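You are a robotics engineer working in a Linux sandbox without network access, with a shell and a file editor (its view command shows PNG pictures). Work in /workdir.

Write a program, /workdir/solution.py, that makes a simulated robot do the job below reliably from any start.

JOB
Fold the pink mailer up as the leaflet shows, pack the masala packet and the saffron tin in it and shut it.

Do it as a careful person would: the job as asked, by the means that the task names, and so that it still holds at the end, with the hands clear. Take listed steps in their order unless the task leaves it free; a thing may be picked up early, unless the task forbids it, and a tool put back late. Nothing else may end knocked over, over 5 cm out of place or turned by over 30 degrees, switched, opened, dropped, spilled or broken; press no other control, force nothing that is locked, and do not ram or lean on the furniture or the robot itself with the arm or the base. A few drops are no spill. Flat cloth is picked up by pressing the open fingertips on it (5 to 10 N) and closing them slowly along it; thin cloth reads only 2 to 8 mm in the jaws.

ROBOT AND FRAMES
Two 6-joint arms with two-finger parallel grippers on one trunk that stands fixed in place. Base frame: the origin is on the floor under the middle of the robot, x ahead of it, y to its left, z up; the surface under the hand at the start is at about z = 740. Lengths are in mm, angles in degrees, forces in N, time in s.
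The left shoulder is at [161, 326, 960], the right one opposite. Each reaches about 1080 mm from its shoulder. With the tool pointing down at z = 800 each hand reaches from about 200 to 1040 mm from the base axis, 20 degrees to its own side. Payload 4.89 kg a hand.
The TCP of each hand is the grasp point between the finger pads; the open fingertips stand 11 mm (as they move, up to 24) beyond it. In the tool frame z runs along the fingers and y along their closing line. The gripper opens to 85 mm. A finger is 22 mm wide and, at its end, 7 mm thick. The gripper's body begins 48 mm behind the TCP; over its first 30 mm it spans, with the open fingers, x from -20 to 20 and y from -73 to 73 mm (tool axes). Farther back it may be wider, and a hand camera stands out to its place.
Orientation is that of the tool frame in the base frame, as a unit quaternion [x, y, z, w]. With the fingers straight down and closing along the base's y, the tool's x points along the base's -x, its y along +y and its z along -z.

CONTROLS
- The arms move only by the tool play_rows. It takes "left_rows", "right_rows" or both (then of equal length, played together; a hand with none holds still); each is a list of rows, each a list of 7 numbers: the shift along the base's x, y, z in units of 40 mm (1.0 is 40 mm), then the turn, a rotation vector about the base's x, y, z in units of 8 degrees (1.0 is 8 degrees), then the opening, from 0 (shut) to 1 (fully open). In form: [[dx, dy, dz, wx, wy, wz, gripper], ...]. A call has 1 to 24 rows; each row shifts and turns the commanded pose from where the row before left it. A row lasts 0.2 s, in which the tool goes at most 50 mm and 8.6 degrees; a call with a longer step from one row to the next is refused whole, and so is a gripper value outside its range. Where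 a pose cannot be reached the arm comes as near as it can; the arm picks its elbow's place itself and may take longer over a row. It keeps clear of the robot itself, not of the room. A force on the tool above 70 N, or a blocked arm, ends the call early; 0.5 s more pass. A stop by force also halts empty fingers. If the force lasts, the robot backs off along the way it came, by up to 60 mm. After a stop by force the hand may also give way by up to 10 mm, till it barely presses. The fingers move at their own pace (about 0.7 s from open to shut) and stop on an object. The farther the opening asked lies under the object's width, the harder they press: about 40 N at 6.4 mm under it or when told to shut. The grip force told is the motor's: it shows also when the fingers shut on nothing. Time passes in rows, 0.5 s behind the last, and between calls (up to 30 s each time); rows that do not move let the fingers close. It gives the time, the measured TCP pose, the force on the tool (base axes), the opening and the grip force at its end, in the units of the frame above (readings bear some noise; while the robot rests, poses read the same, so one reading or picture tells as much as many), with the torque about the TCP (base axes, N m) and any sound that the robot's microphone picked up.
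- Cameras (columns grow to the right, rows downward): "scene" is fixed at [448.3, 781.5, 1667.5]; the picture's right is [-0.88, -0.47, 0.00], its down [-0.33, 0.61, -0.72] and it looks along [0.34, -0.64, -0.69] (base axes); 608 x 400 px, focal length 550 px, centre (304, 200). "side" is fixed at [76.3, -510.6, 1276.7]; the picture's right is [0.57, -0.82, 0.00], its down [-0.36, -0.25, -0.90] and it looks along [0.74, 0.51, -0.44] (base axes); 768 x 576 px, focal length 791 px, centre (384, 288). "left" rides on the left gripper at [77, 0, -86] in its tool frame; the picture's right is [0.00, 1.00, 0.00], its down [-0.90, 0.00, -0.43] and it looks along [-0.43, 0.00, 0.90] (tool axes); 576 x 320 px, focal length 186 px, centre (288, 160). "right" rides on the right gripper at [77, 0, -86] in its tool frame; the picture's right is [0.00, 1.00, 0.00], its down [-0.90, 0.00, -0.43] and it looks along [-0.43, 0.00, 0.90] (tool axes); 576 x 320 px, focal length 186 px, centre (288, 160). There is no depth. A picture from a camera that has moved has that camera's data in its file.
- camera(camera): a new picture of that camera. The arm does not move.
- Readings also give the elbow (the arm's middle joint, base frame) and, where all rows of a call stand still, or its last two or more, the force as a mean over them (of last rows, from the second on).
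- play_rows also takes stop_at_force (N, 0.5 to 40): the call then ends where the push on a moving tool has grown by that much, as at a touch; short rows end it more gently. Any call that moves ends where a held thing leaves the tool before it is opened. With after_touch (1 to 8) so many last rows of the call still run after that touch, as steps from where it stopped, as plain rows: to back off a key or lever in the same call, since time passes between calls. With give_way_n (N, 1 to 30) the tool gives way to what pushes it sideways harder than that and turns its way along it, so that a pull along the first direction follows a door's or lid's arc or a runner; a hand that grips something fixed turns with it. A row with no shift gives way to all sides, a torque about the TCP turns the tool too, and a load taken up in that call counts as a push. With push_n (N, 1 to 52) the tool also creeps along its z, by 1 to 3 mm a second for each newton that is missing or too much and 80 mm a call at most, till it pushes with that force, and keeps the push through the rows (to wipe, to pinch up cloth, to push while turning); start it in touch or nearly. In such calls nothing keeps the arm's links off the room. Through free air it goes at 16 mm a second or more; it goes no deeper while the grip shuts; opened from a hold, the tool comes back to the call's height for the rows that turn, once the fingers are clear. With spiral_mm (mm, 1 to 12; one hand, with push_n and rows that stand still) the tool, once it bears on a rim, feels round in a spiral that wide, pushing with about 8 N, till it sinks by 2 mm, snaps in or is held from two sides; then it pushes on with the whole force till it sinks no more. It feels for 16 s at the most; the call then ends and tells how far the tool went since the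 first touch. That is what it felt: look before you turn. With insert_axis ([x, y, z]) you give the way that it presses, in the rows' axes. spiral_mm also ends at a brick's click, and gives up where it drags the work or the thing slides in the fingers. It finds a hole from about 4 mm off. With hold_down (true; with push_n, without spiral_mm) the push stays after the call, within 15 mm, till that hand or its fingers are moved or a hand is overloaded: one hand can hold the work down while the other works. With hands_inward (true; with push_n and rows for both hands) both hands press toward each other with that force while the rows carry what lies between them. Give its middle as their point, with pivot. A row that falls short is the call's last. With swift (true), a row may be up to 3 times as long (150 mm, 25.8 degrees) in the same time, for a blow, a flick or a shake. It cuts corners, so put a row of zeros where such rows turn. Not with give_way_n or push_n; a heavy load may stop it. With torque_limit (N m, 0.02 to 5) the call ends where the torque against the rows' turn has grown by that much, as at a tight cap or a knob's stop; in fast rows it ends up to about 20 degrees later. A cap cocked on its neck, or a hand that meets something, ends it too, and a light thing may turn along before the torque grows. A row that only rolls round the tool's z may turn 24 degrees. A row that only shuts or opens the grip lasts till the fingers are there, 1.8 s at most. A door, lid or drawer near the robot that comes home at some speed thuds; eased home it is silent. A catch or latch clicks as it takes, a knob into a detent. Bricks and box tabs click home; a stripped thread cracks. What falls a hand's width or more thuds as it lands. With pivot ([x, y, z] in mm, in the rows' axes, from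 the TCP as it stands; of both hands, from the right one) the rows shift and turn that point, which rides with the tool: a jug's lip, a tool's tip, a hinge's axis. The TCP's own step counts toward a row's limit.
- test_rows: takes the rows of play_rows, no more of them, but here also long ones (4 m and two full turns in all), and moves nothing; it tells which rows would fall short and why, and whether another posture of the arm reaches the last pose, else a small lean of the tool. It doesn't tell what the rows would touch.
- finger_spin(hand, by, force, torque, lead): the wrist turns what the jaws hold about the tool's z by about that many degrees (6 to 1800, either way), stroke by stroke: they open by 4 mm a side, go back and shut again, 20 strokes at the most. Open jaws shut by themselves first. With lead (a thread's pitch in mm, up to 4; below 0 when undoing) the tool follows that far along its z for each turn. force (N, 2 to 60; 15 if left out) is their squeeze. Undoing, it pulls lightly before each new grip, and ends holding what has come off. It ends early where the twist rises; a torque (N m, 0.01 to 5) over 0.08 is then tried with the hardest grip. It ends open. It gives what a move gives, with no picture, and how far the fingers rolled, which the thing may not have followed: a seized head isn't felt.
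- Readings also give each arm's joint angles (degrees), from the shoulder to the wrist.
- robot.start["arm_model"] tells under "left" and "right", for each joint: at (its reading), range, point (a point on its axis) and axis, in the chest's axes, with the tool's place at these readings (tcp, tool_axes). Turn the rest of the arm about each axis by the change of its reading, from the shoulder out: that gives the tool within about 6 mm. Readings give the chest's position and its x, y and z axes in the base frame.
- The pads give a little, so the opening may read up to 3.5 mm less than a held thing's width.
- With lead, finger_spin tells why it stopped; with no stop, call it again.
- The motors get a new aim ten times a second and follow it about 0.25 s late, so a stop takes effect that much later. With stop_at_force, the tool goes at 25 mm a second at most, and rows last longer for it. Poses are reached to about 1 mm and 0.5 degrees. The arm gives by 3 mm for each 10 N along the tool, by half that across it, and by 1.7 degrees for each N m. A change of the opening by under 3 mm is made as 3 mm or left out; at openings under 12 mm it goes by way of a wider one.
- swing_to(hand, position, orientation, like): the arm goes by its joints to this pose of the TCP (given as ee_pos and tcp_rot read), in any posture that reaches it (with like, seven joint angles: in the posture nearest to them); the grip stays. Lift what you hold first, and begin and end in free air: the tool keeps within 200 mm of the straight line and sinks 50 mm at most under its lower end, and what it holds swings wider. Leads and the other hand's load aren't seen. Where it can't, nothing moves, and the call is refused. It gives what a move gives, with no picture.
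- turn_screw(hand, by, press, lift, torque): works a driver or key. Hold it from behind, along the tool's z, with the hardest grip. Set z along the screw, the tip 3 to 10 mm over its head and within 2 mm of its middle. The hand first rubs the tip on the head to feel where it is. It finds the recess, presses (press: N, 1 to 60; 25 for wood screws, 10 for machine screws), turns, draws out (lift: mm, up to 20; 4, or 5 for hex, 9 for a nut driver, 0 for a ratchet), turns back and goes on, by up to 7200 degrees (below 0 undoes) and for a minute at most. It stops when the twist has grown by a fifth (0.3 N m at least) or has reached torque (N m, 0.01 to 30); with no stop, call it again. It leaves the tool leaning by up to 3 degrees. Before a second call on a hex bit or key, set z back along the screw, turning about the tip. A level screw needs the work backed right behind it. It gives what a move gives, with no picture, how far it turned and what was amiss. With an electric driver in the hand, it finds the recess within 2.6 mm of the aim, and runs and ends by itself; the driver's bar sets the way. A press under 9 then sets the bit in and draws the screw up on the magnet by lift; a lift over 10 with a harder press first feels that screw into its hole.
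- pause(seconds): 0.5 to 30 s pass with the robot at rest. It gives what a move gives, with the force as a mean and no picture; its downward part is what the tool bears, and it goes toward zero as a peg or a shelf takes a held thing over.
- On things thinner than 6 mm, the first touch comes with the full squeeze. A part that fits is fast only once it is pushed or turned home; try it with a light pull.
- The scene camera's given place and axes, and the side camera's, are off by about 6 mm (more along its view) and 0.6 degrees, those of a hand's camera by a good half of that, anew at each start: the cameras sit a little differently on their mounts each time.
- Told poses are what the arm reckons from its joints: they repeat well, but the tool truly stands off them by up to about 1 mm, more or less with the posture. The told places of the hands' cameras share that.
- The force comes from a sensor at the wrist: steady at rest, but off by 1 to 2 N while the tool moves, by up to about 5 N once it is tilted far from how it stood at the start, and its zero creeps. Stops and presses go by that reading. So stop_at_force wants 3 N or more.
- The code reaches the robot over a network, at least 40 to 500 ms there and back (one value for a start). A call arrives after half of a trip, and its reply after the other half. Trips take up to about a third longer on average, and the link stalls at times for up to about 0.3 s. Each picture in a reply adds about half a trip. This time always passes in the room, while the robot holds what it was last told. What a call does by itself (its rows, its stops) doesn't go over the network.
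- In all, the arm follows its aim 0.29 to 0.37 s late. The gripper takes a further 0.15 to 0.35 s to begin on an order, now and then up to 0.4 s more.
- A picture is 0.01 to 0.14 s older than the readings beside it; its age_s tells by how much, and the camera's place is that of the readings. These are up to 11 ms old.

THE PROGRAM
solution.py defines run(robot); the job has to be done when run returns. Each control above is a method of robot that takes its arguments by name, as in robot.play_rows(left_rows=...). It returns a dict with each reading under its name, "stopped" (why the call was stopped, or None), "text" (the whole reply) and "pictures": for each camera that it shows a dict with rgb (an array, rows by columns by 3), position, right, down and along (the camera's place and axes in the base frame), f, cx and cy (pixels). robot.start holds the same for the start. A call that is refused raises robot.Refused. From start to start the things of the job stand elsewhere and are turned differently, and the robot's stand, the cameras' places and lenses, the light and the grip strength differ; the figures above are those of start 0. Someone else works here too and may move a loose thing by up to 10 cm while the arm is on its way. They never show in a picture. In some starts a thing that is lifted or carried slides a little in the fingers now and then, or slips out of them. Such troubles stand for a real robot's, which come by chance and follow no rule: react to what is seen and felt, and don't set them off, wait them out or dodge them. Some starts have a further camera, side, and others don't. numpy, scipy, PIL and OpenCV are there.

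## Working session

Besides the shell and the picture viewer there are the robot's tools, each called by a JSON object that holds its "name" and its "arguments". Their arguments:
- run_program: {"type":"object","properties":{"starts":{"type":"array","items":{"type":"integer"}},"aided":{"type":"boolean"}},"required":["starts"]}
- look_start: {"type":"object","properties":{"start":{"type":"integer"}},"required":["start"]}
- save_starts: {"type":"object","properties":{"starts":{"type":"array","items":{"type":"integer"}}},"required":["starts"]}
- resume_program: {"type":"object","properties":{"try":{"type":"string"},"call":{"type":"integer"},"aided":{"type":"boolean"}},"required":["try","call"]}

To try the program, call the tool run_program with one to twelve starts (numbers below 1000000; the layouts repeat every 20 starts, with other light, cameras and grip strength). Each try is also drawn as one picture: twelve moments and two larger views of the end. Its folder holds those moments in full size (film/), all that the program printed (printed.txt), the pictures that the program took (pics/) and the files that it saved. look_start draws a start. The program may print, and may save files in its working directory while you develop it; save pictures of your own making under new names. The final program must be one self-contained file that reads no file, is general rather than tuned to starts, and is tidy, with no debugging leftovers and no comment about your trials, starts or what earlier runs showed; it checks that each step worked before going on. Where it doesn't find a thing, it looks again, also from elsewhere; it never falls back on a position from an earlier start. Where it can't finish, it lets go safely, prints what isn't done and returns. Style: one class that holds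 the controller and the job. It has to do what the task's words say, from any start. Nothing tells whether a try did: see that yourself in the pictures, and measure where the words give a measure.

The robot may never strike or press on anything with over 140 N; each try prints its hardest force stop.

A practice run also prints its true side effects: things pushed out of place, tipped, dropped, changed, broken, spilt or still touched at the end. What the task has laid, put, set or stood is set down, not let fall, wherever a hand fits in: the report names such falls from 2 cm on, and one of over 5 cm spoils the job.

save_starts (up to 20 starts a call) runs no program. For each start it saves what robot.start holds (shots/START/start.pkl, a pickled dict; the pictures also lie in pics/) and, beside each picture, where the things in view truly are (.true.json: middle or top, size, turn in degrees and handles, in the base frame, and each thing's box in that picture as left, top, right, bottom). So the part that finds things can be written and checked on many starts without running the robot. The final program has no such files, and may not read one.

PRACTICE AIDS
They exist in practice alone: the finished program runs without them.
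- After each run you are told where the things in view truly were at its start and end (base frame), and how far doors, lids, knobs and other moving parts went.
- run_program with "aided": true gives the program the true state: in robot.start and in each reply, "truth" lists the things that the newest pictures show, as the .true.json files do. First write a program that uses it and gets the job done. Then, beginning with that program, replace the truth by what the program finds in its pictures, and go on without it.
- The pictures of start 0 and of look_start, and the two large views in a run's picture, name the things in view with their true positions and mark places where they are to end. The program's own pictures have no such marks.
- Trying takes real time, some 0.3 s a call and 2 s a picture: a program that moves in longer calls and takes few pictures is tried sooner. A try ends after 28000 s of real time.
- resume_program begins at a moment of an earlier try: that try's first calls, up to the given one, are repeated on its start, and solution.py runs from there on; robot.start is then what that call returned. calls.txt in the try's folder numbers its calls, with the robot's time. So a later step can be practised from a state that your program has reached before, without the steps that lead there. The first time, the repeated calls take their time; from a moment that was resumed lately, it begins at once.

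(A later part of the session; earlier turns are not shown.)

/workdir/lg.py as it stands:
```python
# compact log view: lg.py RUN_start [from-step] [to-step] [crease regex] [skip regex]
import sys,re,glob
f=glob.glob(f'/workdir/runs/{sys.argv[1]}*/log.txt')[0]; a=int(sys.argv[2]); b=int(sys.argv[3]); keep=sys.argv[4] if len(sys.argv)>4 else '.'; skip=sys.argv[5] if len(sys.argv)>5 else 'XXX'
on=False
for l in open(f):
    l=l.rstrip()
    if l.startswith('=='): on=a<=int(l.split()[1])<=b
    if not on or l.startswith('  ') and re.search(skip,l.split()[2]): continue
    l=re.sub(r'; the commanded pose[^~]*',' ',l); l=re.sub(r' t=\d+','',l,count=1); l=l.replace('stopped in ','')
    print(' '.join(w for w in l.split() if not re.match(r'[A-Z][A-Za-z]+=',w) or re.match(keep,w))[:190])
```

```bash
cd /workdir && for s in 30 42 25 43 44 45; do echo "--- $s"; grep -E '^(!!|#i|#s)|STOP' runs/041_start$s/log.txt | cut -c1-170; done
```

```text
--- 30
#s [0.975, 0.978, 0.984, 0.97]
  29 t=34 set_down L(-405,-89,3) F(-1,0,1) w49.9 STOP stopped in row 3 (left hand): the force on the tool changed by as much as was asked; the commanded pose now lies on 
!! check failed
  48 t=57 set_down R(331,118,4) F(1,-0,2) w49.9 STOP stopped in row 3 (right hand): the force on the tool changed by as much as was asked; the commanded pose now lies on 
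!! check failed
  254 t=321 squeeze_wall L(-85,23,25) F(-1,1,0) w13.9 R(84,9,20) F(-0,-4,4) w2.8 STOP stopped in row 5 (left hand): the held thing left the tool; the commanded pose is no
  275 t=361 squeeze_wall R(86,22,23) F(-0,-2,0) w13.3 STOP stopped in row 5 (right hand): the held thing left the tool; the commanded pose is now the measured one ~ BA=88
#i peek saf None true [433.8  35.3   9. ] 5 tilt 0
#i held saf 2.8 tips [15.2 -5.4 95.8] true [ 15.3  -4.8 101. ] 6 tilt 2
  314 t=414 set_down R(15,18,8) F(-0,-1,1) w49.9 STOP stopped in row 9 (right hand): the force on the tool changed by as much as was asked; the commanded pose now lies on
!! check failed
#i peek saf [17.4 19.1  5.7] true [16.  18.3 12. ] 7 tilt 0
!! check failed
#i peek saf [44.4 19.4  2.5] true [43.  18.6 12. ] 7 tilt 0
#i peek mas None true [-327.2  112.1    9. ] 31 tilt 0
#i held mas -0.4 tips [-18.   -5.9  96.5] true [-17.6  -8.2 103. ] 1 tilt 3
  377 t=478 set_down L(-19,3,7) F(-0,1,2) w49.9 STOP stopped in row 9 (left hand): the force on the tool changed by as much as was asked; the commanded pose now lies on t
!! check failed
#i peek mas [-18.7  -0.4   0.3] true [-18.9   0.6  12. ] 1 tilt 0
--- 42
#s [0.97, 0.984, 0.952, 0.966]
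  29 t=36 set_down L(-96,499,16) F(-0,0,2) w50.1 STOP stopped in row 2 (left hand): the force on the tool changed by as much as was asked; the commanded pose now lies on 
  31 t=39 set_down L(-78,422,16) F(-0,-0,2) w50.1 STOP stopped in row 2 (left hand): the force on the tool changed by as much as was asked; the commanded pose now lies on
!! check failed
  49 t=62 set_down L(-90,500,3) F(-0,1,2) w50.1 STOP stopped in row 3 (left hand): the force on the tool changed by as much as was asked; the commanded pose now lies on t
!! check failed
  294 t=386 squeeze_wall L(-87,19,26) F(1,-1,0) w13.3 STOP stopped in row 5 (left hand): the held thing left the tool; the commanded pose is now the measured one ~ Lfrea=
  313 t=419 squeeze_wall R(84,22,22) F(-1,-0,0) w46.4 STOP stopped in row 1 (right hand): the held thing left the tool; the commanded pose is now the measured one ~ BA=90
  316 t=424 squeeze_wall R(85,22,23) F(-1,0,-2) w13.3 STOP stopped in row 5 (right hand): the held thing left the tool; the commanded pose is now the measured one ~ BA=90
#i peek saf None true [432.4 174.4   9. ] 49 tilt 0
#i held saf 1.7 tips [13.4 -5.2 95.6] true [ 13.6  -8.3 103. ] 49 tilt 2
  356 t=481 set_down R(13,18,6) F(-1,1,1) w50.1 STOP stopped in row 9 (right hand): the force on the tool changed by as much as was asked; the commanded pose now lies on 
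!! check failed
#i peek saf [12.3 17.3  3.3] true [13.4 15.7 12. ] 48 tilt 0
!! check failed
#i peek saf [45.1 19.3  1.4] true [46.1 17.9 12. ] 49 tilt 0
#i peek mas None true [-323.3  150.9    9. ] -29 tilt 0
#i held mas -0.8 tips [-18.2  -6.1  95.7] true [-17.5  -9.7 102. ] -0 tilt 3
  414 t=548 set_down L(-18,4,7) F(-1,-1,1) w50.1 STOP stopped in row 9 (left hand): the force on the tool changed by as much as was asked; the commanded pose now lies on 
!! check failed
#i peek mas [-17.1   0.4  -0.5] true [-17.7   0.2  12. ] -0 tilt 0
--- 25
#s [0.964, 0.982, 0.952, 0.936]
  29 t=34 set_down L(160,-243,3) F(-1,-0,1) w49.9 STOP stopped in row 3 (left hand): the force on the tool changed by as much as was asked; the commanded pose now lies on
!! check failed
  53 t=59 set_down R(105,461,3) F(-0,-2,0) w49.9 STOP stopped in row 3 (right hand): the force on the tool changed by as much as was asked; the commanded pose now lies on
!! check failed
  296 t=357 squeeze_wall L(-84,21,25) F(0,-0,1) w46.3 STOP stopped in row 1 (left hand): the held thing left the tool; the commanded pose is now the measured one ~ BA=88 
  298 t=362 squeeze_wall L(-87,23,21) F(-2,-0,1) w16.4 | heard: click, click STOP stopped in row 4 (left hand): the held thing left the tool; the commanded pose is now th
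  300 t=364 squeeze_wall L(-85,22,24) F(-1,0,1) w13.5 STOP stopped in row 5 (left hand): the held thing left the tool; the commanded pose is now the measured one ~ FR=90 
  319 t=396 squeeze_wall R(83,22,23) F(-3,-0,0) w44.7 STOP stopped in row 1 (right hand): the held thing left the tool; the commanded pose is now the measured one ~ BA=89
  322 t=402 squeeze_wall R(85,22,23) F(-3,-1,-1) w13.3 STOP stopped in row 5 (right hand): the held thing left the tool; the commanded pose is now the measured one ~ Lfre
#i peek saf None true [325.7  22.4   9. ] -7 tilt 0
  355 t=444 bring R(219,-5,92) F(-2,-0,-1) w43.2 STOP stopped in row 10 (right hand): the held thing left the tool; the commanded pose is now the measured one ~ FR=90 BA=
!! check failed
#i peek saf None true [225.9  -5.1   9. ] -4 tilt 0
#i held saf 1.7 tips [14.6 -5.4 96.6] true [ 14.9  -6.2 103. ] -24 tilt 2
!! check failed
#i peek saf [13.5 17.5 -2.3] true [14.1 17.6 12. ] -25 tilt 0
!! check failed
#i peek saf [45.9 20.  -0.2] true [47.1 19.9 12. ] -25 tilt 0
#i peek mas None true [-382.9   19.6    9. ] -30 tilt 0
#i held mas -0.2 tips [-18.6  -6.1  96.5] true [-17.8  -8.4 104. ] 0 tilt 3
  446 t=541 set_down L(-18,3,7) F(-1,0,1) w49.9 STOP stopped in row 9 (left hand): the force on the tool changed by as much as was asked; the commanded pose now lies on t
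!! check failed
#i peek mas [-17.9  -0.3  -0.7] true [-17.7   0.7  12. ] 0 tilt 0
  499 t=618 tuck_in R(14,-26,161) F(-1,-0,-1) w45.2 STOP stopped in row 3 (right hand): the held thing left the tool; the commanded pose is now the measured one ~ FR=90 B
--- 43
#s [0.976, 0.983, 0.985, 0.97]
  29 t=44 set_down L(220,314,2) F(0,0,1) w50.2 STOP stopped in row 3 (left hand): the force on the tool changed by as much as was asked; the commanded pose now lies on th
!! check failed
  286 t=446 squeeze_wall L(-85,22,26) F(1,1,1) w45.2 STOP stopped in row 1 (left hand): the held thing left the tool; the commanded pose is now the measured one ~ BA=87 L
  289 t=452 squeeze_wall L(-85,22,23) F(-0,1,1) w12.5 STOP stopped in row 5 (left hand): the held thing left the tool; the commanded pose is now the measured one ~ BA=87 
  308 t=489 squeeze_wall R(84,22,23) F(-0,-0,2) w46.4 STOP stopped in row 1 (right hand): the held thing left the tool; the commanded pose is now the measured one ~ BA=88
  311 t=496 squeeze_wall R(85,22,23) F(1,-1,0) w12.9 | heard: click, click STOP stopped in row 5 (right hand): the held thing left the tool; the commanded pose is now the
#i peek saf None true [304.8 123.1   9. ] -15 tilt 0
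#i held saf 1.5 tips [15.  -5.2 96.5] true [ 14.4  -5.4 103. ] -24 tilt 2
  350 t=560 set_down R(15,18,7) F(2,1,1) w50.2 STOP stopped in row 9 (right hand): the force on the tool changed by as much as was asked; the commanded pose now lies on t
!! check failed
#i peek saf [14.6 16.1 -0.7] true [14.3 17.5 12. ] -25 tilt 0
!! check failed
#i peek saf [46.6 20.3  2.7] true [46.2 21.8 12. ] -25 tilt 0
#i peek mas None true [-402.8   54.6    9. ] 30 tilt 0
#i held mas -0.6 tips [-18.7  -4.8  96.5] true [-19.6  -6.6 104. ] 0 tilt 3
  408 t=644 set_down L(-19,4,7) F(-0,1,1) w50.2 STOP stopped in row 9 (left hand): the force on the tool changed by as much as was asked; the commanded pose now lies on t
!! check failed
#i peek mas [-17.9   1.1  -0.4] true [-18.7   2.5  12. ] 0 tilt 0
--- 44
#s [0.972, 0.979, 0.963, 0.965]
  29 t=37 set_down L(-320,169,3) F(-1,0,1) w50.2 STOP stopped in row 3 (left hand): the force on the tool changed by as much as was asked; the commanded pose now lies on 
!! check failed
  246 t=320 squeeze_wall L(-86,20,26) F(1,1,-1) w46.5 STOP stopped in row 1 (left hand): the held thing left the tool; the commanded pose is now the measured one ~ BA=88 
  249 t=326 squeeze_wall L(-85,22,23) F(-1,1,-1) w14.5 STOP stopped in row 5 (left hand): the held thing left the tool; the commanded pose is now the measured one ~ BA=88
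  268 t=359 squeeze_wall R(84,21,23) F(-3,0,-1) w46.5 STOP stopped in row 1 (right hand): the held thing left the tool; the commanded pose is now the measured one ~ BA=89
  271 t=365 squeeze_wall R(85,22,23) F(-2,-0,-2) w12.5 STOP stopped in row 5 (right hand): the held thing left the tool; the commanded pose is now the measured one ~ BA=8
#i peek saf None true [335.6 209.9   9. ] -39 tilt 0
#i held saf 2.1 tips [15.4 -5.7 96.1] true [ 15.  -9. 103.] -45 tilt 2
  311 t=422 set_down R(16,18,7) F(-1,0,0) w49.5 STOP stopped in row 9 (right hand): the force on the tool changed by as much as was asked; the commanded pose now lies on 
!! check failed
#i peek saf [13.1 16.1  0.4] true [15.1 15.1 12. ] -45 tilt 0
!! check failed
#i peek saf [46.3 20.6  1.4] true [48.1 18.9 12. ] -45 tilt 0
#i peek mas None true [-323.8  107.     9. ] 30 tilt 0
#i held mas 0.5 tips [-18.7  -5.8  96.3] true [-17.9  -7.1 103. ] -0 tilt 3
  369 t=489 set_down L(-19,2,8) F(0,0,0) w50.2 STOP stopped in row 9 (left hand): the force on the tool changed by as much as was asked; the commanded pose now lies on th
!! check failed
#i peek mas [-18.2  -1.3  -0.1] true [-18.  -0.  12.] 0 tilt 0
--- 45
#s [0.963, 0.982, 0.946, 0.951]
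  29 t=36 set_down L(158,-244,2) F(-1,-0,1) w50.0 STOP stopped in row 3 (left hand): the force on the tool changed by as much as was asked; the commanded pose now lies on
!! check failed
  48 t=61 set_down R(107,462,3) F(-0,0,2) w50.0 STOP stopped in row 3 (right hand): the force on the tool changed by as much as was asked; the commanded pose now lies on 
!! check failed
  280 t=387 squeeze_wall L(-85,21,25) F(0,-2,-0) w12.6 STOP stopped in row 5 (left hand): the held thing left the tool; the commanded pose is now the measured one ~ BA=88
  299 t=422 squeeze_wall R(85,21,23) F(-1,-1,2) w47.4 STOP stopped in row 1 (right hand): the held thing left the tool; the commanded pose is now the measured one ~ BA=89
  302 t=428 squeeze_wall R(85,22,23) F(-0,-0,1) w11.8 STOP stopped in row 5 (right hand): the held thing left the tool; the commanded pose is now the measured one ~ Lfrea
#i peek saf None true [328.1  19.3   9. ] 8 tilt 0
#i held saf 3.0 tips [14.6 -6.1 95.6] true [ 15.2  -7.2 102. ] -2 tilt 2
  341 t=487 set_down R(15,16,7) F(-0,-0,1) w50.0 STOP stopped in row 9 (right hand): the force on the tool changed by as much as was asked; the commanded pose now lies on
!! check failed
#i peek saf [12.7 16.4  1.2] true [14.2 14.8 12. ] -2 tilt 0
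!! check failed
#i peek saf [45.9 20.2  0.7] true [47.  18.8 12. ] -2 tilt 0
#i peek mas None true [-381.7   20.2    9. ] -30 tilt 0
#i held mas -0.3 tips [-18.7  -5.1  96.2] true [-17.7  -7.2 104. ] -1 tilt 3
  399 t=560 set_down L(-19,4,6) F(-0,0,-0) w50.0 STOP stopped in row 9 (left hand): the force on the tool changed by as much as was asked; the commanded pose now lies on 
!! check failed
#i peek mas [-18.7  -0.1  -1.2] true [-18.    0.8  12. ] 0 tilt 0
  452 t=647 tuck_in R(15,-27,149) F(0,-0,0) w45.9 STOP stopped in row 3 (right hand): the held thing left the tool; the commanded pose is now the measured one ~ FR=90 BA=
```

View /workdir/runs/041_start43/film.png

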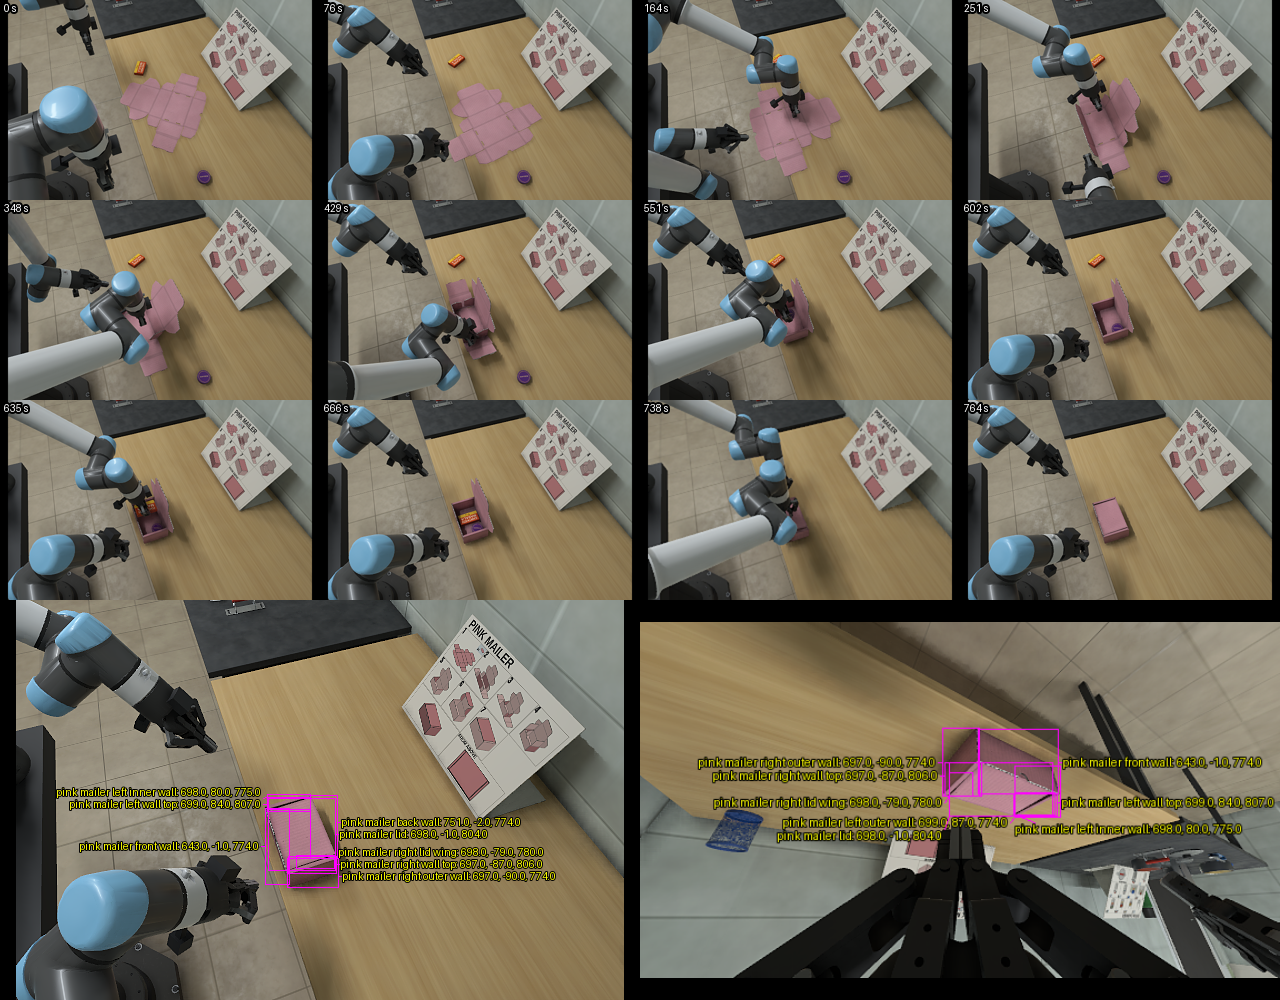

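```bash
cd /workdir && python lg.py 041_start42 1 1 XX | cut -c1-170; python lg.py 041_start25 12 12 XX | head -30 | cut -c1-170
```

```text
== 1 clear the packet out of the way call 18 real 14
19 make_room L(-79,425,136) F(0,-0,2) w80.3
20 pick L(-79,425,60) F(0,-1,2) w80.3
#c 24 pick2 False 0.97 true 1.1
25 pick L(-80,424,28) F(0,-1,2) w80.3
26 pick L(-80,424,5) F(-0,-1,1) w80.3
27 pick L(-78,422,3) F(-3,-2,11) w50.1
28 make_room L(-96,500,16) F(0,0,2) w50.1
29 set_down L(-96,499,16) F(-0,0,2) w50.1 STOP row 2 (left hand): the force on the tool changed by as much as was asked
30 put_back L(-78,423,16) F(-0,1,4) w50.1
31 set_down L(-78,422,16) F(-0,-0,2) w50.1 STOP row 2 (left hand): the force on the tool changed by as much as was asked
32 withdraw L(-78,423,18) F(-0,-0,1) w60.5
33 withdraw L(-262,388,255) F(1,-0,2) w0.0
34 look L(-332,282,210) F(0,1,1) w0.0 R(-265,-32,210) F(-1,0,-2) w0.0
#38 (0.3s) look3 in 215.5 y -182.9 yaw -11.9 err(-0.0,1.1,0.1)
!! check failed
39 make_room L(-77,423,135) F(-0,-1,2) w80.3
40 pick L(-77,423,59) F(-0,0,1) w80.3
#c 44 pick4 False 0.97 true 1.3
45 pick L(-78,423,27) F(0,-0,2) w80.3
46 pick L(-78,423,4) F(0,-0,2) w80.3
47 pick L(-77,422,3) F(-5,-2,13) w50.1
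48 make_room L(-90,500,15) F(-0,0,-0) w50.1
49 set_down L(-90,500,3) F(-0,1,2) w50.1 STOP row 3 (left hand): the force on the tool changed by as much as was asked
50 set_down L(-91,500,7) F(0,0,1) w70.5
51 set_down L(-92,500,38) F(-0,-0,0) w70.5
52 withdraw L(-262,387,256) F(0,-1,2) w0.0
53 look L(-331,280,211) F(-0,1,2) w0.0 R(-265,-32,210) F(-1,0,-1) w0.0
#57 (0.3s) look5 in 215.5 y -182.9 yaw -11.9 err(-0.0,1.1,0.1)
!! check failed
== 12 pack the tin call 335 real 356
336 peek R(0,28,200) F(-1,-0,-1) w60.1 ~
#c 340 peek42 False 0.96 true 1.6
#i peek saf None true [325.7 22.4 9. ] -7 tilt 0
341 look L(-159,-122,210) F(-1,1,1) w0.0 R(161,-121,209) F(-3,-1,-1) w0.0 ~
#345 (1.0s) look43 in 71.6 y -0.1 yaw -90.4 err(-0.9,0.9,-0.4)
346 bring R(323,21,134) F(-1,-0,0) w80.9 ~
347 pick R(323,20,59) F(-1,0,-0) w80.9 ~
#c 351 pick44 False 0.96 true 2.0
352 pick R(324,22,27) F(-2,0,-0) w80.9 ~
353 pick R(323,22,4) F(-1,-0,-1) w80.9 ~
354 pick R(323,23,3) F(-1,-3,16) w49.9 ~
355 bring R(219,-5,92) F(-2,-0,-1) w43.2 STOP row 10 (right hand): the held thing left the tool ~
356 withdraw R(219,-5,94) F(-2,-0,-1) w53.3 ~
357 withdraw R(250,-30,256) F(-3,0,-0) w0.0 ~
358 look L(-159,-123,210) F(-1,1,1) w0.0 R(160,-121,211) F(-3,-1,0) w0.0 ~
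#362 (1.0s) look45 in 71.9 y -0.2 yaw -90.3 err(-0.6,0.8,-0.3)
!! check failed
363 peek R(0,28,201) F(-1,-0,0) w60.1 ~
#c 367 peek46 False 0.96 true 1.7
#i peek saf None true [225.9 -5.1 9. ] -4 tilt 0
368 look L(-159,-123,210) F(-1,1,1) w0.0 R(160,-121,210) F(-3,-0,0) w0.0 ~
#372 (0.9s) look47 in 71.8 y -0.2 yaw -90.3 err(-0.7,0.8,-0.3)
373 bring R(224,-8,135) F(-1,0,-1) w80.9 ~
374 pick R(224,-8,60) F(-2,0,0) w80.9 ~
#c 378 pick48 False 0.97 true 1.7
379 pick R(223,-8,27) F(-2,0,0) w80.9 ~
380 pick R(223,-8,5) F(-1,-1,-0) w80.9 ~
381 pick R(222,-6,3) F(-3,-6,13) w49.9 ~
382 bring R(15,-5,97) F(-1,-0,-1) w49.9 ~
```

```bash
cd /workdir && for s in 30 42 25 43 44 45; do echo "--- $s"; python lg.py 041_start$s 11 11 'FR|BA|Lli|Rli' 'roll_wall|let_go|look|tow' | grep -v '^#c' | cut -c1-140; done 2>&1 | head -150
```

```text
--- 30
== 11 roll the side walls in call 227 real 225
228 square_walls L(-91,2,152) F(0,1,-0) w84.9 R(85,9,130) F(0,-2,0) w31.9 ~
229 square_walls L(-90,2,77) F(0,-0,1) w84.9 R(85,9,104) F(-0,-1,1) w31.9 ~
234 square_walls L(-90,3,62) F(0,1,7) w86.8 ~
235 square_walls L(-90,2,57) F(-1,0,6) w65.7 ~
236 square_walls L(-91,3,52) F(1,0,8) w44.3 ~
237 square_walls L(-90,3,48) F(-1,1,10) w25.7 ~
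238 square_walls L(-90,3,48) F(-1,1,10) w25.7 R(85,9,22) F(-1,-2,0) w31.9 ~ FR=86
239 square_walls L(-90,3,48) F(-1,1,10) w25.1 R(85,9,21) F(-3,-2,1) w3.1 ~ FR=86
240 square_walls L(-90,2,154) F(0,1,1) w23.6 ~ FR=86 BA=86
242 square_walls R(85,9,21) F(0,-4,11) w2.8 ~ FR=86 BA=86
#246 (1.9s) look32 in 71.6 y -0.7 yaw -90.4 err(1.1,0.3,-0.4) FR=85/86 BA=86/86 Rli=11/1
251 squeeze_wall L(-73,23,29) F(-2,-1,5) w46.8 R(84,9,20) F(0,-2,10) w2.8 ~ BA=87 Lli=47
252 squeeze_wall L(-85,23,25) F(1,1,-0) w45.9 R(84,9,20) F(-0,-1,10) w2.8 ~ BA=87 Lli=60
253 squeeze_wall L(-86,24,26) F(-6,-1,6) w17.7 R(84,9,20) F(0,-1,9) w2.8 ~ BA=87 Lli=109
254 squeeze_wall L(-85,23,25) F(-1,1,0) w13.9 R(84,9,20) F(-0,-4,4) w2.8 STOP row 5 (left hand): the held thing left the tool ~ BA=87 Lli=10
255 squeeze_wall L(-85,22,23) F(-1,0,0) w13.9 R(84,9,20) F(-0,-2,7) w2.8 ~ BA=87 Lli=100
256 squeeze_wall L(-85,22,23) F(-1,0,0) w9.6 R(85,9,19) F(0,-1,6) w2.8 | heard: click, click ~ BA=88 Lli=100
257 seat_wall L(-85,22,24) F(-1,0,1) w15.2 R(85,8,19) F(-0,-0,5) w2.8 ~ BA=88 Lli=99
258 seat_wall L(-85,22,23) F(-0,1,1) w15.2 R(84,8,19) F(-1,-0,5) w2.8 ~ BA=88 Lli=89
259 hold_wall L(-85,8,28) F(-1,1,0) w15.2 R(84,8,19) F(-1,-2,7) w2.8 ~ FR=86 Lli=89
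260 hold_wall L(-85,8,28) F(-1,0,-0) w9.6 R(84,8,19) F(-1,-1,5) w2.8 ~ FR=86 Lli=90
261 hold_wall L(-85,8,28) F(-1,-0,8) w9.6 R(84,8,19) F(-1,-2,6) w2.8 ~ FR=86 Lli=90
#267 (1.6s) look33 in 72.9 y -1.0 yaw -90.4 err(1.4,-0.0,-0.4) FR=88/87 BA=88/88 Lli=92/90
272 squeeze_wall L(-86,8,27) F(-2,2,5) w9.6 R(74,22,26) F(4,-5,5) w47.1 ~ BA=88 Lli=90 Rli=50
273 squeeze_wall L(-85,7,28) F(-0,0,7) w9.6 R(83,22,22) F(-4,-2,-1) w46.5 ~ BA=88 Lli=90 Rli=61
274 squeeze_wall L(-86,8,28) F(-1,2,6) w9.6 R(86,23,23) F(2,-3,5) w17.7 ~ BA=88 Lli=90 Rli=110
275 squeeze_wall R(86,22,23) F(-0,-2,0) w13.3 STOP row 5 (right hand): the held thing left the tool ~ BA=88 Lli=90 Rli=104
276 squeeze_wall L(-85,7,28) F(-1,0,8) w9.6 R(86,22,23) F(-1,-2,0) w13.3 ~ BA=88 Lli=90 Rli=103
277 squeeze_wall L(-85,8,27) F(-2,-1,8) w9.6 R(85,22,24) F(-0,-2,0) w9.3 ~ BA=88 Lli=90 Rli=103
278 seat_wall L(-85,8,27) F(-2,-2,8) w9.6 R(85,21,23) F(-0,-2,0) w15.2 ~ BA=88 Lli=90 Rli=102
279 seat_wall L(-84,8,27) F(-0,3,6) w9.6 R(85,22,23) F(-0,-2,-0) w15.2 | heard: click, click ~ BA=89 Lli=90 Rli=89
280 seat_wall L(-85,8,28) F(-1,1,1) w15.2 ~ BA=89 Lli=90 Rli=89
281 seat_wall L(-85,22,22) F(-1,1,0) w15.2 ~ Lli=89 Rli=89
#288 (1.6s) look34 in 73.5 y -0.8 yaw -90.7 err(1.0,0.2,0.3) FR=89/89 BA=89 Lli=92/89 Rli=92/89
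--- 42
== 11 roll the side walls in call 267 real 255
268 square_walls L(-93,-3,153) F(1,-1,-0) w85.2 R(82,9,131) F(0,0,-1) w32.0 ~
269 square_walls L(-93,-2,78) F(1,-1,-0) w84.8 R(81,9,106) F(-0,-0,-0) w32.0 ~
274 square_walls L(-93,-1,64) F(-1,-0,8) w88.0 ~
275 square_walls L(-92,-1,58) F(-0,-1,5) w68.4 ~
276 square_walls L(-92,-2,53) F(1,-1,7) w49.7 ~
277 square_walls L(-92,-1,49) F(0,-2,10) w29.6 ~
278 square_walls L(-93,-1,49) F(0,-2,10) w27.9 R(81,9,22) F(0,0,-1) w32.0 ~ FR=89
279 square_walls L(-93,-1,49) F(-1,-2,10) w27.9 R(83,10,22) F(4,1,-1) w3.6 ~ FR=89
280 square_walls L(-93,-3,155) F(1,-0,-1) w24.1 ~ FR=89 BA=88
282 square_walls R(81,9,21) F(-0,-2,8) w2.9 ~ FR=89 BA=88
#286 (1.0s) look38 in 70.7 y 3.5 yaw -90.3 err(1.2,-0.5,-0.3) FR=91/89 BA=88/89
291 squeeze_wall L(-75,19,28) F(0,-0,1) w46.0 R(84,9,20) F(1,-2,8) w3.2 ~ BA=89 Lli=49
292 squeeze_wall L(-87,19,25) F(1,-1,0) w46.4 R(84,9,20) F(0,-1,8) w3.2 ~ BA=89 Lli=62
293 squeeze_wall L(-87,21,26) F(-2,-3,4) w21.6 R(84,10,20) F(-3,1,5) w3.2 ~ BA=89 Lli=102
294 squeeze_wall L(-87,19,26) F(1,-1,0) w13.3 STOP row 5 (left hand): the held thing left the tool ~ Lli=107
295 squeeze_wall L(-84,22,24) F(0,-1,2) w13.3 R(87,9,20) F(-5,2,7) w3.6 ~ BA=90 Lli=107
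296 squeeze_wall L(-85,21,23) F(1,-0,2) w9.6 R(88,9,20) F(-4,1,7) w3.6 ~ Lli=109
297 seat_wall L(-85,22,23) F(-1,-1,1) w15.2 R(88,9,19) F(-2,2,5) w3.2 ~ Lli=103
298 seat_wall L(-84,22,23) F(-0,-0,1) w15.6 R(88,9,19) F(-2,1,5) w3.2 | heard: click, click ~ Lli=90
299 hold_wall L(-85,8,28) F(-1,-1,0) w15.6 R(88,9,19) F(-2,1,6) w3.2 ~ Lli=90
300 hold_wall L(-84,8,28) F(2,-1,0) w9.6 R(88,9,19) F(-2,0,5) w3.2 ~ Lli=91
301 hold_wall L(-84,8,27) F(2,-1,7) w9.6 R(88,9,19) F(-3,-0,6) w3.2 ~ Lli=91
#307 (1.1s) look39 in 73.5 y 3.0 yaw -90.2 err(1.0,-0.0,-0.2) FR=88/89 BA=90/90 Lli=92/91
312 squeeze_wall L(-86,7,27) F(-1,0,7) w9.6 R(73,22,27) F(3,-1,5) w48.4 ~ BA=90 Lli=91 Rli=48
313 squeeze_wall R(84,22,22) F(-1,-0,0) w46.4 STOP row 1 (right hand): the held thing left the tool ~ BA=90 Lli=91 Rli=59
314 squeeze_wall L(-85,6,27) F(1,3,8) w9.6 R(85,22,23) F(-1,-1,-0) w46.8 ~ BA=90 Lli=91 Rli=60
315 squeeze_wall L(-85,6,27) F(-1,0,7) w9.6 R(85,23,23) F(3,-2,4) w21.6 ~ BA=90 Lli=91 Rli=103
316 squeeze_wall R(85,22,23) F(-1,0,-2) w13.3 STOP row 5 (right hand): the held thing left the tool ~ BA=90 Lli=91 Rli=107
317 squeeze_wall L(-85,6,27) F(1,1,7) w9.6 R(85,22,23) F(-1,0,-1) w13.3 ~ BA=90 Lli=91 Rli=107
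318 squeeze_wall L(-85,6,27) F(0,0,7) w9.6 R(85,22,23) F(1,1,-1) w9.2 ~ BA=90 Lli=91 Rli=110
319 seat_wall L(-85,6,27) F(-0,-1,9) w9.6 R(85,22,23) F(-0,0,-1) w15.2 ~ BA=90 Lli=91 Rli=102
320 seat_wall L(-85,6,27) F(0,-1,8) w9.6 R(85,22,23) F(0,-0,-2) w15.2 | heard: click, click ~ BA=90 Lli=91 Rli=89
321 seat_wall L(-86,5,27) F(-0,-0,1) w14.4 ~ BA=90 Lli=91 Rli=89
322 seat_wall L(-85,22,23) F(-1,-1,0) w14.4 ~ Lli=89 Rli=89
#329 (1.8s) look40 in 74.0 y 4.4 yaw -90.6 err(1.5,0.4,0.4) FR=87/89 BA=89/90 Lli=92/89 Rli=92/89
--- 25
== 11 roll the side walls in call 271 real 258
272 square_walls L(-91,-1,153) F(-0,-1,-0) w85.3 R(85,7,130) F(-2,-1,-0) w32.0 ~
273 square_walls L(-90,-1,78) F(-0,-0,0) w85.3 R(85,8,106) F(-2,-0,-0) w32.0 ~
278 square_walls L(-90,-1,64) F(-0,-0,8) w87.9 ~
279 square_walls L(-90,-1,58) F(0,-0,6) w66.3 ~
280 square_walls L(-90,-1,52) F(0,-0,9) w46.8 ~
281 square_walls L(-90,-1,48) F(0,-1,9) w23.1 ~
282 square_walls L(-90,-0,48) F(-0,-1,10) w23.1 R(85,7,23) F(-2,0,-1) w32.0 ~ FR=89
283 square_walls L(-90,-0,48) F(-1,-1,10) w22.9 R(85,7,22) F(-3,0,-1) w2.9 ~ FR=89
284 square_walls L(-90,-1,154) F(0,-0,-1) w24.7 ~ FR=89 BA=88
286 square_walls R(85,8,22) F(-2,-2,10) w2.9 ~ FR=89 BA=88
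#290 (1.0s) look39 in 71.0 y 0.1 yaw -90.1 err(-0.5,0.1,-0.1) FR=89/89 BA=87/88
295 squeeze_wall L(-73,21,29) F(-4,-1,5) w47.3 R(85,7,21) F(-1,-2,9) w2.9 ~ BA=88 Lli=46
296 squeeze_wall L(-84,21,25) F(0,-0,1) w46.3 STOP row 1 (left hand): the held thing left the tool ~ BA=88 Lli=58
297 squeeze_wall L(-85,22,24) F(0,-0,2) w46.3 R(85,7,21) F(-3,-2,10) w3.1 ~ BA=88 Lli=59
298 squeeze_wall L(-87,23,21) F(-2,-0,1) w16.4 | heard: click, click STOP row 4 (left hand): the held thing left the tool ~ BA=88 Lli=99
299 squeeze_wall L(-87,23,21) F(-7,-1,2) w16.9 R(85,9,21) F(0,0,11) w3.1 ~ BA=88 Lli=99
300 squeeze_wall L(-85,22,24) F(-1,0,1) w13.5 STOP row 5 (left hand): the held thing left the tool ~ FR=90 Lli=98
301 squeeze_wall L(-85,21,24) F(-1,0,0) w13.5 R(85,9,21) F(-1,-3,9) w3.1 ~ FR=90 Lli=98
302 squeeze_wall L(-85,22,23) F(-1,2,0) w9.6 R(85,9,21) F(-1,-2,8) w3.1 ~ FR=90 Lli=98
303 seat_wall L(-85,22,23) F(-1,1,1) w14.3 R(85,9,21) F(-1,-2,8) w3.1 ~ FR=90 Lli=97
304 seat_wall L(-84,22,23) F(-1,0,1) w14.3 R(85,8,21) F(-3,1,7) w3.1 ~ BA=88 Lli=88
305 hold_wall L(-85,8,28) F(-1,0,1) w14.3 R(85,8,21) F(-2,0,7) w3.1 ~ FR=90 Lli=88
306 hold_wall L(-85,8,28) F(-3,0,1) w9.6 R(85,8,21) F(-2,0,8) w2.9 ~ FR=90 Lli=89
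307 hold_wall L(-85,8,28) F(-2,-0,10) w9.6 R(85,8,21) F(-2,1,7) w2.9 ~ FR=90 Lli=88
#313 (1.0s) look40 in 71.5 y 0.1 yaw -90.2 err(-1.0,1.1,-0.2) FR=89/90 BA=88/89 Lli=92/88
318 squeeze_wall L(-85,9,27) F(-2,2,8) w9.6 R(74,22,28) F(2,-3,6) w47.6 ~ FR=90 BA=89 Lli=88 Rli=47
319 squeeze_wall R(83,22,23) F(-3,-0,0) w44.7 STOP row 1 (right hand): the held thing left the tool ~ BA=89 Lli=88 Rli=59
320 squeeze_wall L(-84,9,27) F(2,0,7) w9.6 R(85,22,22) F(-4,-1,-0) w46.3 ~ BA=89 Lli=88 Rli=61
321 squeeze_wall L(-86,9,27) F(-2,3,7) w9.6 R(87,23,23) F(1,-1,3) w18.5 ~ BA=89 Lli=88 Rli=109
322 squeeze_wall R(85,22,23) F(-3,-1,-1) w13.3 STOP row 5 (right hand): the held thing left the tool ~ Lli=88 Rli=101
323 squeeze_wall L(-85,8,27) F(-2,1,5) w9.6 R(85,22,23) F(-3,-1,-0) w13.3 ~ Lli=88 Rli=101
324 squeeze_wall L(-85,8,27) F(-2,2,7) w9.6 R(86,22,23) F(-1,-2,0) w9.6 ~ Lli=88 Rli=101
325 seat_wall L(-85,8,27) F(-2,0,5) w9.6 R(85,22,23) F(-2,-0,0) w15.1 ~ BA=89 Lli=88 Rli=100
326 seat_wall L(-84,8,27) F(-1,-2,8) w9.6 R(86,22,23) F(-2,-1,-1) w15.6 | heard: click, click ~ Lli=88 Rli=88
327 seat_wall L(-84,8,27) F(-1,0,1) w14.3 ~ Lli=88 Rli=88
328 seat_wall L(-84,23,24) F(-1,0,1) w14.3 ~ Lli=88 Rli=88
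#335 (1.7s) look41 in 71.9 y -0.2 yaw -90.3 err(-0.6,0.8,-0.3) FR=89/90 BA=88/89 Lli=92/88 Rli=92/88
--- 43
== 11 roll the side walls in call 261 real 291
262 square_walls L(-91,-1,153) F(-0,-1,0) w85.1 R(87,9,130) F(2,-1,1) w31.9 ~
263 square_walls L(-91,-0,78) F(0,-0,-0) w85.1 R(87,9,104) F(1,-0,1) w31.9 ~
268 square_walls L(-91,1,64) F(-1,0,7) w87.8 ~
269 square_walls L(-92,0,57) F(-1,0,5) w65.0 ~
270 square_walls L(-91,0,52) F(-0,-0,7) w44.8 ~
271 square_walls L(-91,1,48) F(-0,1,8) w25.8 ~
272 square_walls L(-91,0,48) F(0,-1,8) w25.8 R(86,9,21) F(1,-0,1) w31.9 ~ FR=88
273 square_walls L(-91,0,48) F(0,-0,8) w25.8 R(86,9,20) F(-1,-0,1) w3.0 ~ FR=88
274 square_walls L(-92,-1,154) F(-0,-0,-1) w23.6 ~ FR=88 BA=87
276 square_walls R(86,8,20) F(2,-3,10) w2.7 ~ FR=88 BA=87
#280 (1.3s) look38 in 70.0 y -2.1 yaw -90.1 err(-1.5,-1.1,-0.1) FR=88/88 BA=86/87
285 squeeze_wall L(-74,21,29) F(-1,1,3) w45.6 R(84,9,20) F(3,-2,8) w3.0 ~ BA=87 Lli=47
286 squeeze_wall L(-85,22,26) F(1,1,1) w45.2 STOP row 1 (left hand): the held thing left the tool ~ BA=87 Lli=59
287 squeeze_wall L(-85,22,23) F(-0,2,1) w45.2 R(83,9,20) F(2,-3,9) w2.7 ~ BA=87 Lli=59
288 squeeze_wall L(-87,23,23) F(-5,-2,7) w17.9 R(84,9,20) F(3,-1,8) w3.0 ~ BA=87 Lli=109
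289 squeeze_wall L(-85,22,23) F(-0,1,1) w12.5 STOP row 5 (left hand): the held thing left the tool ~ BA=87 Lli=101
290 squeeze_wall L(-85,22,23) F(-1,1,1) w12.5 R(83,10,20) F(3,0,8) w3.0 ~ BA=87 Lli=101
291 squeeze_wall L(-86,22,23) F(-3,1,1) w9.5 R(83,10,20) F(4,-1,8) w3.0 | heard: click, click ~ FR=89 Lli=100
292 seat_wall L(-85,22,23) F(-0,1,1) w15.2 R(83,10,20) F(4,-0,8) w3.0 ~ BA=88 Lli=99
293 seat_wall L(-86,22,23) F(0,1,1) w15.2 R(82,10,20) F(2,-1,8) w2.7 ~ BA=88 Lli=89
294 hold_wall L(-85,9,28) F(-0,2,1) w15.2 R(82,10,20) F(3,-1,8) w2.7 ~ FR=89 Lli=89
295 hold_wall L(-86,8,28) F(-3,2,1) w9.5 R(83,10,20) F(3,-1,7) w3.0 ~ FR=89 Lli=90
296 hold_wall L(-86,8,27) F(-3,3,8) w9.5 R(83,10,20) F(3,-1,8) w3.0 ~ FR=89 Lli=90
#302 (1.1s) look39 in 71.6 y -1.9 yaw -90.3 err(-0.9,-0.9,-0.3) FR=87/89 BA=88/88 Lli=92/90
307 squeeze_wall L(-85,7,27) F(-1,4,7) w9.5 R(74,22,27) F(5,-4,6) w47.1 ~ BA=88 Lli=90 Rli=49
308 squeeze_wall R(84,22,23) F(-0,-0,2) w46.4 STOP row 1 (right hand): the held thing left the tool ~ BA=88 Lli=90 Rli=60
309 squeeze_wall L(-85,7,27) F(-0,1,5) w9.5 R(85,22,23) F(-1,0,1) w46.4 ~ BA=88 Lli=90 Rli=60
310 squeeze_wall L(-85,7,27) F(-1,2,7) w9.5 R(87,23,23) F(5,-2,5) w17.5 ~ BA=88 Lli=90 Rli=110
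311 squeeze_wall R(85,22,23) F(1,-1,0) w12.9 | heard: click, click STOP row 5 (right hand): the held thing left the tool ~ Lli=90 Rli=99
312 squeeze_wall L(-85,7,27) F(-2,1,6) w9.5 R(86,22,22) F(1,-0,1) w12.9 ~ Lli=90 Rli=99
313 squeeze_wall L(-85,7,27) F(-0,3,7) w9.5 R(85,22,22) F(1,-1,0) w9.5 ~ Lli=90 Rli=99
314 seat_wall L(-85,7,27) F(-0,3,6) w9.5 R(85,22,23) F(1,-1,1) w15.2 ~ Lli=90 Rli=98
315 seat_wall L(-85,7,27) F(1,1,5) w9.5 R(85,22,23) F(1,0,-0) w15.2 ~ Lli=90 Rli=88
316 seat_wall L(-85,7,27) F(0,1,1) w15.2 ~ Lli=90 Rli=88
317 seat_wall L(-85,22,23) F(-0,1,1) w15.2 ~ Lli=89 Rli=88
#324 (1.8s) look40 in 72.0 y -1.5 yaw -90.3 err(-0.5,-0.5,-0.3) FR=88/89 BA=89 Lli=92/89 Rli=92/88
```

```bash
cd /workdir && for s in 30 42 25 43 44 45; do echo "--- $s"; grep -E '^#c' runs/041_start$s/log.txt | awk '{ if ($4=="True" || $7>5) print }'; grep -E '^#[0-9]' runs/041_start$s/log.txt | sed -E 's/.*err\(([^)]*)\).*/\1/' | tr ',' ' ' | awk '{a=sqrt($1*$1+$2*$2); if(a>m)m=a; b=($3<0?-$3:$3); if(b>y)y=b} END{print "max err",m,y}'; grep -E 'square_walls L.* 1[45][0-9]\)|square_walls L\([-0-9]*,[-0-9]*,15[0-9]\)' runs/041_start$s/log.txt | tail -1 | grep -oE '(FR|BA)=[0-9]+' | xargs; grep -c 'seat_wall' runs/041_start$s/log.txt; done; python lg.py 041_start25 1 3 XX 'withdraw|set_down|slide' | cut -c1-150
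```

```text
--- 30
max err 1.81108 0.6
FR=86 BA=86
6
--- 42
max err 2 0.6
FR=89 BA=88
6
--- 25
max err 2.90172 0.8
FR=89 BA=88
6
--- 43
max err 3.45398 0.7
FR=88 BA=87
6
--- 44
max err 2.69258 0.6
FR=88 BA=88
6
--- 45
max err 2.34094 0.3
FR=88 BA=87
6
== 1 clear the packet out of the way call 18 real 14
19 make_room L(175,-203,136) F(-1,-0,0) w80.1
20 pick L(175,-203,61) F(-1,-0,0) w80.1
#c 24 pick2 False 0.92 true 2.1
25 pick L(175,-203,28) F(-1,-0,0) w80.1
26 pick L(174,-203,6) F(-1,-0,1) w80.1
27 pick L(174,-201,2) F(4,1,11) w49.9
28 make_room L(161,-243,16) F(-1,-0,-0) w49.9
33 look L(288,-12,211) F(-1,-1,1) w0.0 R(263,309,210) F(2,-3,0) w0.0
#37 (0.3s) look3 in 236.2 y 126.9 yaw 175.6 err(-1.3,-0.1,-0.4)
!! check failed
== 2 clear the tin out of the way call 37 real 29
38 make_room R(153,282,134) F(0,-2,-0) w80.3
39 pick R(153,283,60) F(1,-1,-0) w80.3
#c 43 pick4 False 0.95 true 2.2
44 pick R(171,183,59) F(0,-1,-0) w80.3
#c 48 pick5 False 0.96 true 2.2
49 pick R(168,184,27) F(0,-2,-0) w80.3
50 pick R(167,184,5) F(-0,-1,-1) w80.3
51 pick R(166,183,3) F(3,0,13) w49.9
52 make_room R(105,461,14) F(0,-1,-0) w49.9
57 look L(288,-11,211) F(-1,-1,1) w0.0 R(264,309,210) F(0,-3,0) w0.0
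#61 (0.3s) look6 in 236.2 y 126.8 yaw 175.6 err(-1.3,-0.2,-0.4)
!! check failed
== 3 lay the blank at the table's edge call 61 real 47
#c 66 slide7 False 0.96 true 2.2
70 look L(288,-11,210) F(-1,-1,1) w0.0 R(264,309,210) F(1,-3,0) w0.0
#74 (0.3s) look8 in 137.0 y 63.7 yaw 175.5 err(-1.5,0.7,-0.5)
#c 79 slide9 False 0.98 true 2.7
83 look L(194,-81,210) F(-1,-1,1) w0.0 R(170,239,210) F(1,-2,0) w0.0
#87 (0.3s) look10 in 94.9 y 57.0 yaw -125.7 err(-1.6,0.0,-0.7)
#c 92 slide11 False 0.97 true 3.0
96 look L(1,-178,211) F(-1,0,1) w0.0 R(263,8,210) F(-2,-2,0) w0.0
#100 (0.3s) look12 in 73.4 y -2.6 yaw -86.5 err(-2.1,0.4,-0.5)
#c 105 slide13 False 0.97 true 3.2
109 look L(-170,-113,211) F(-0,1,1) w0.0 R(150,-135,211) F(-2,-0,0) w0.0
#113 (0.3s) look14 in 74.6 y -1.4 yaw -89.8 err(-1.9,0.6,0.2)
```

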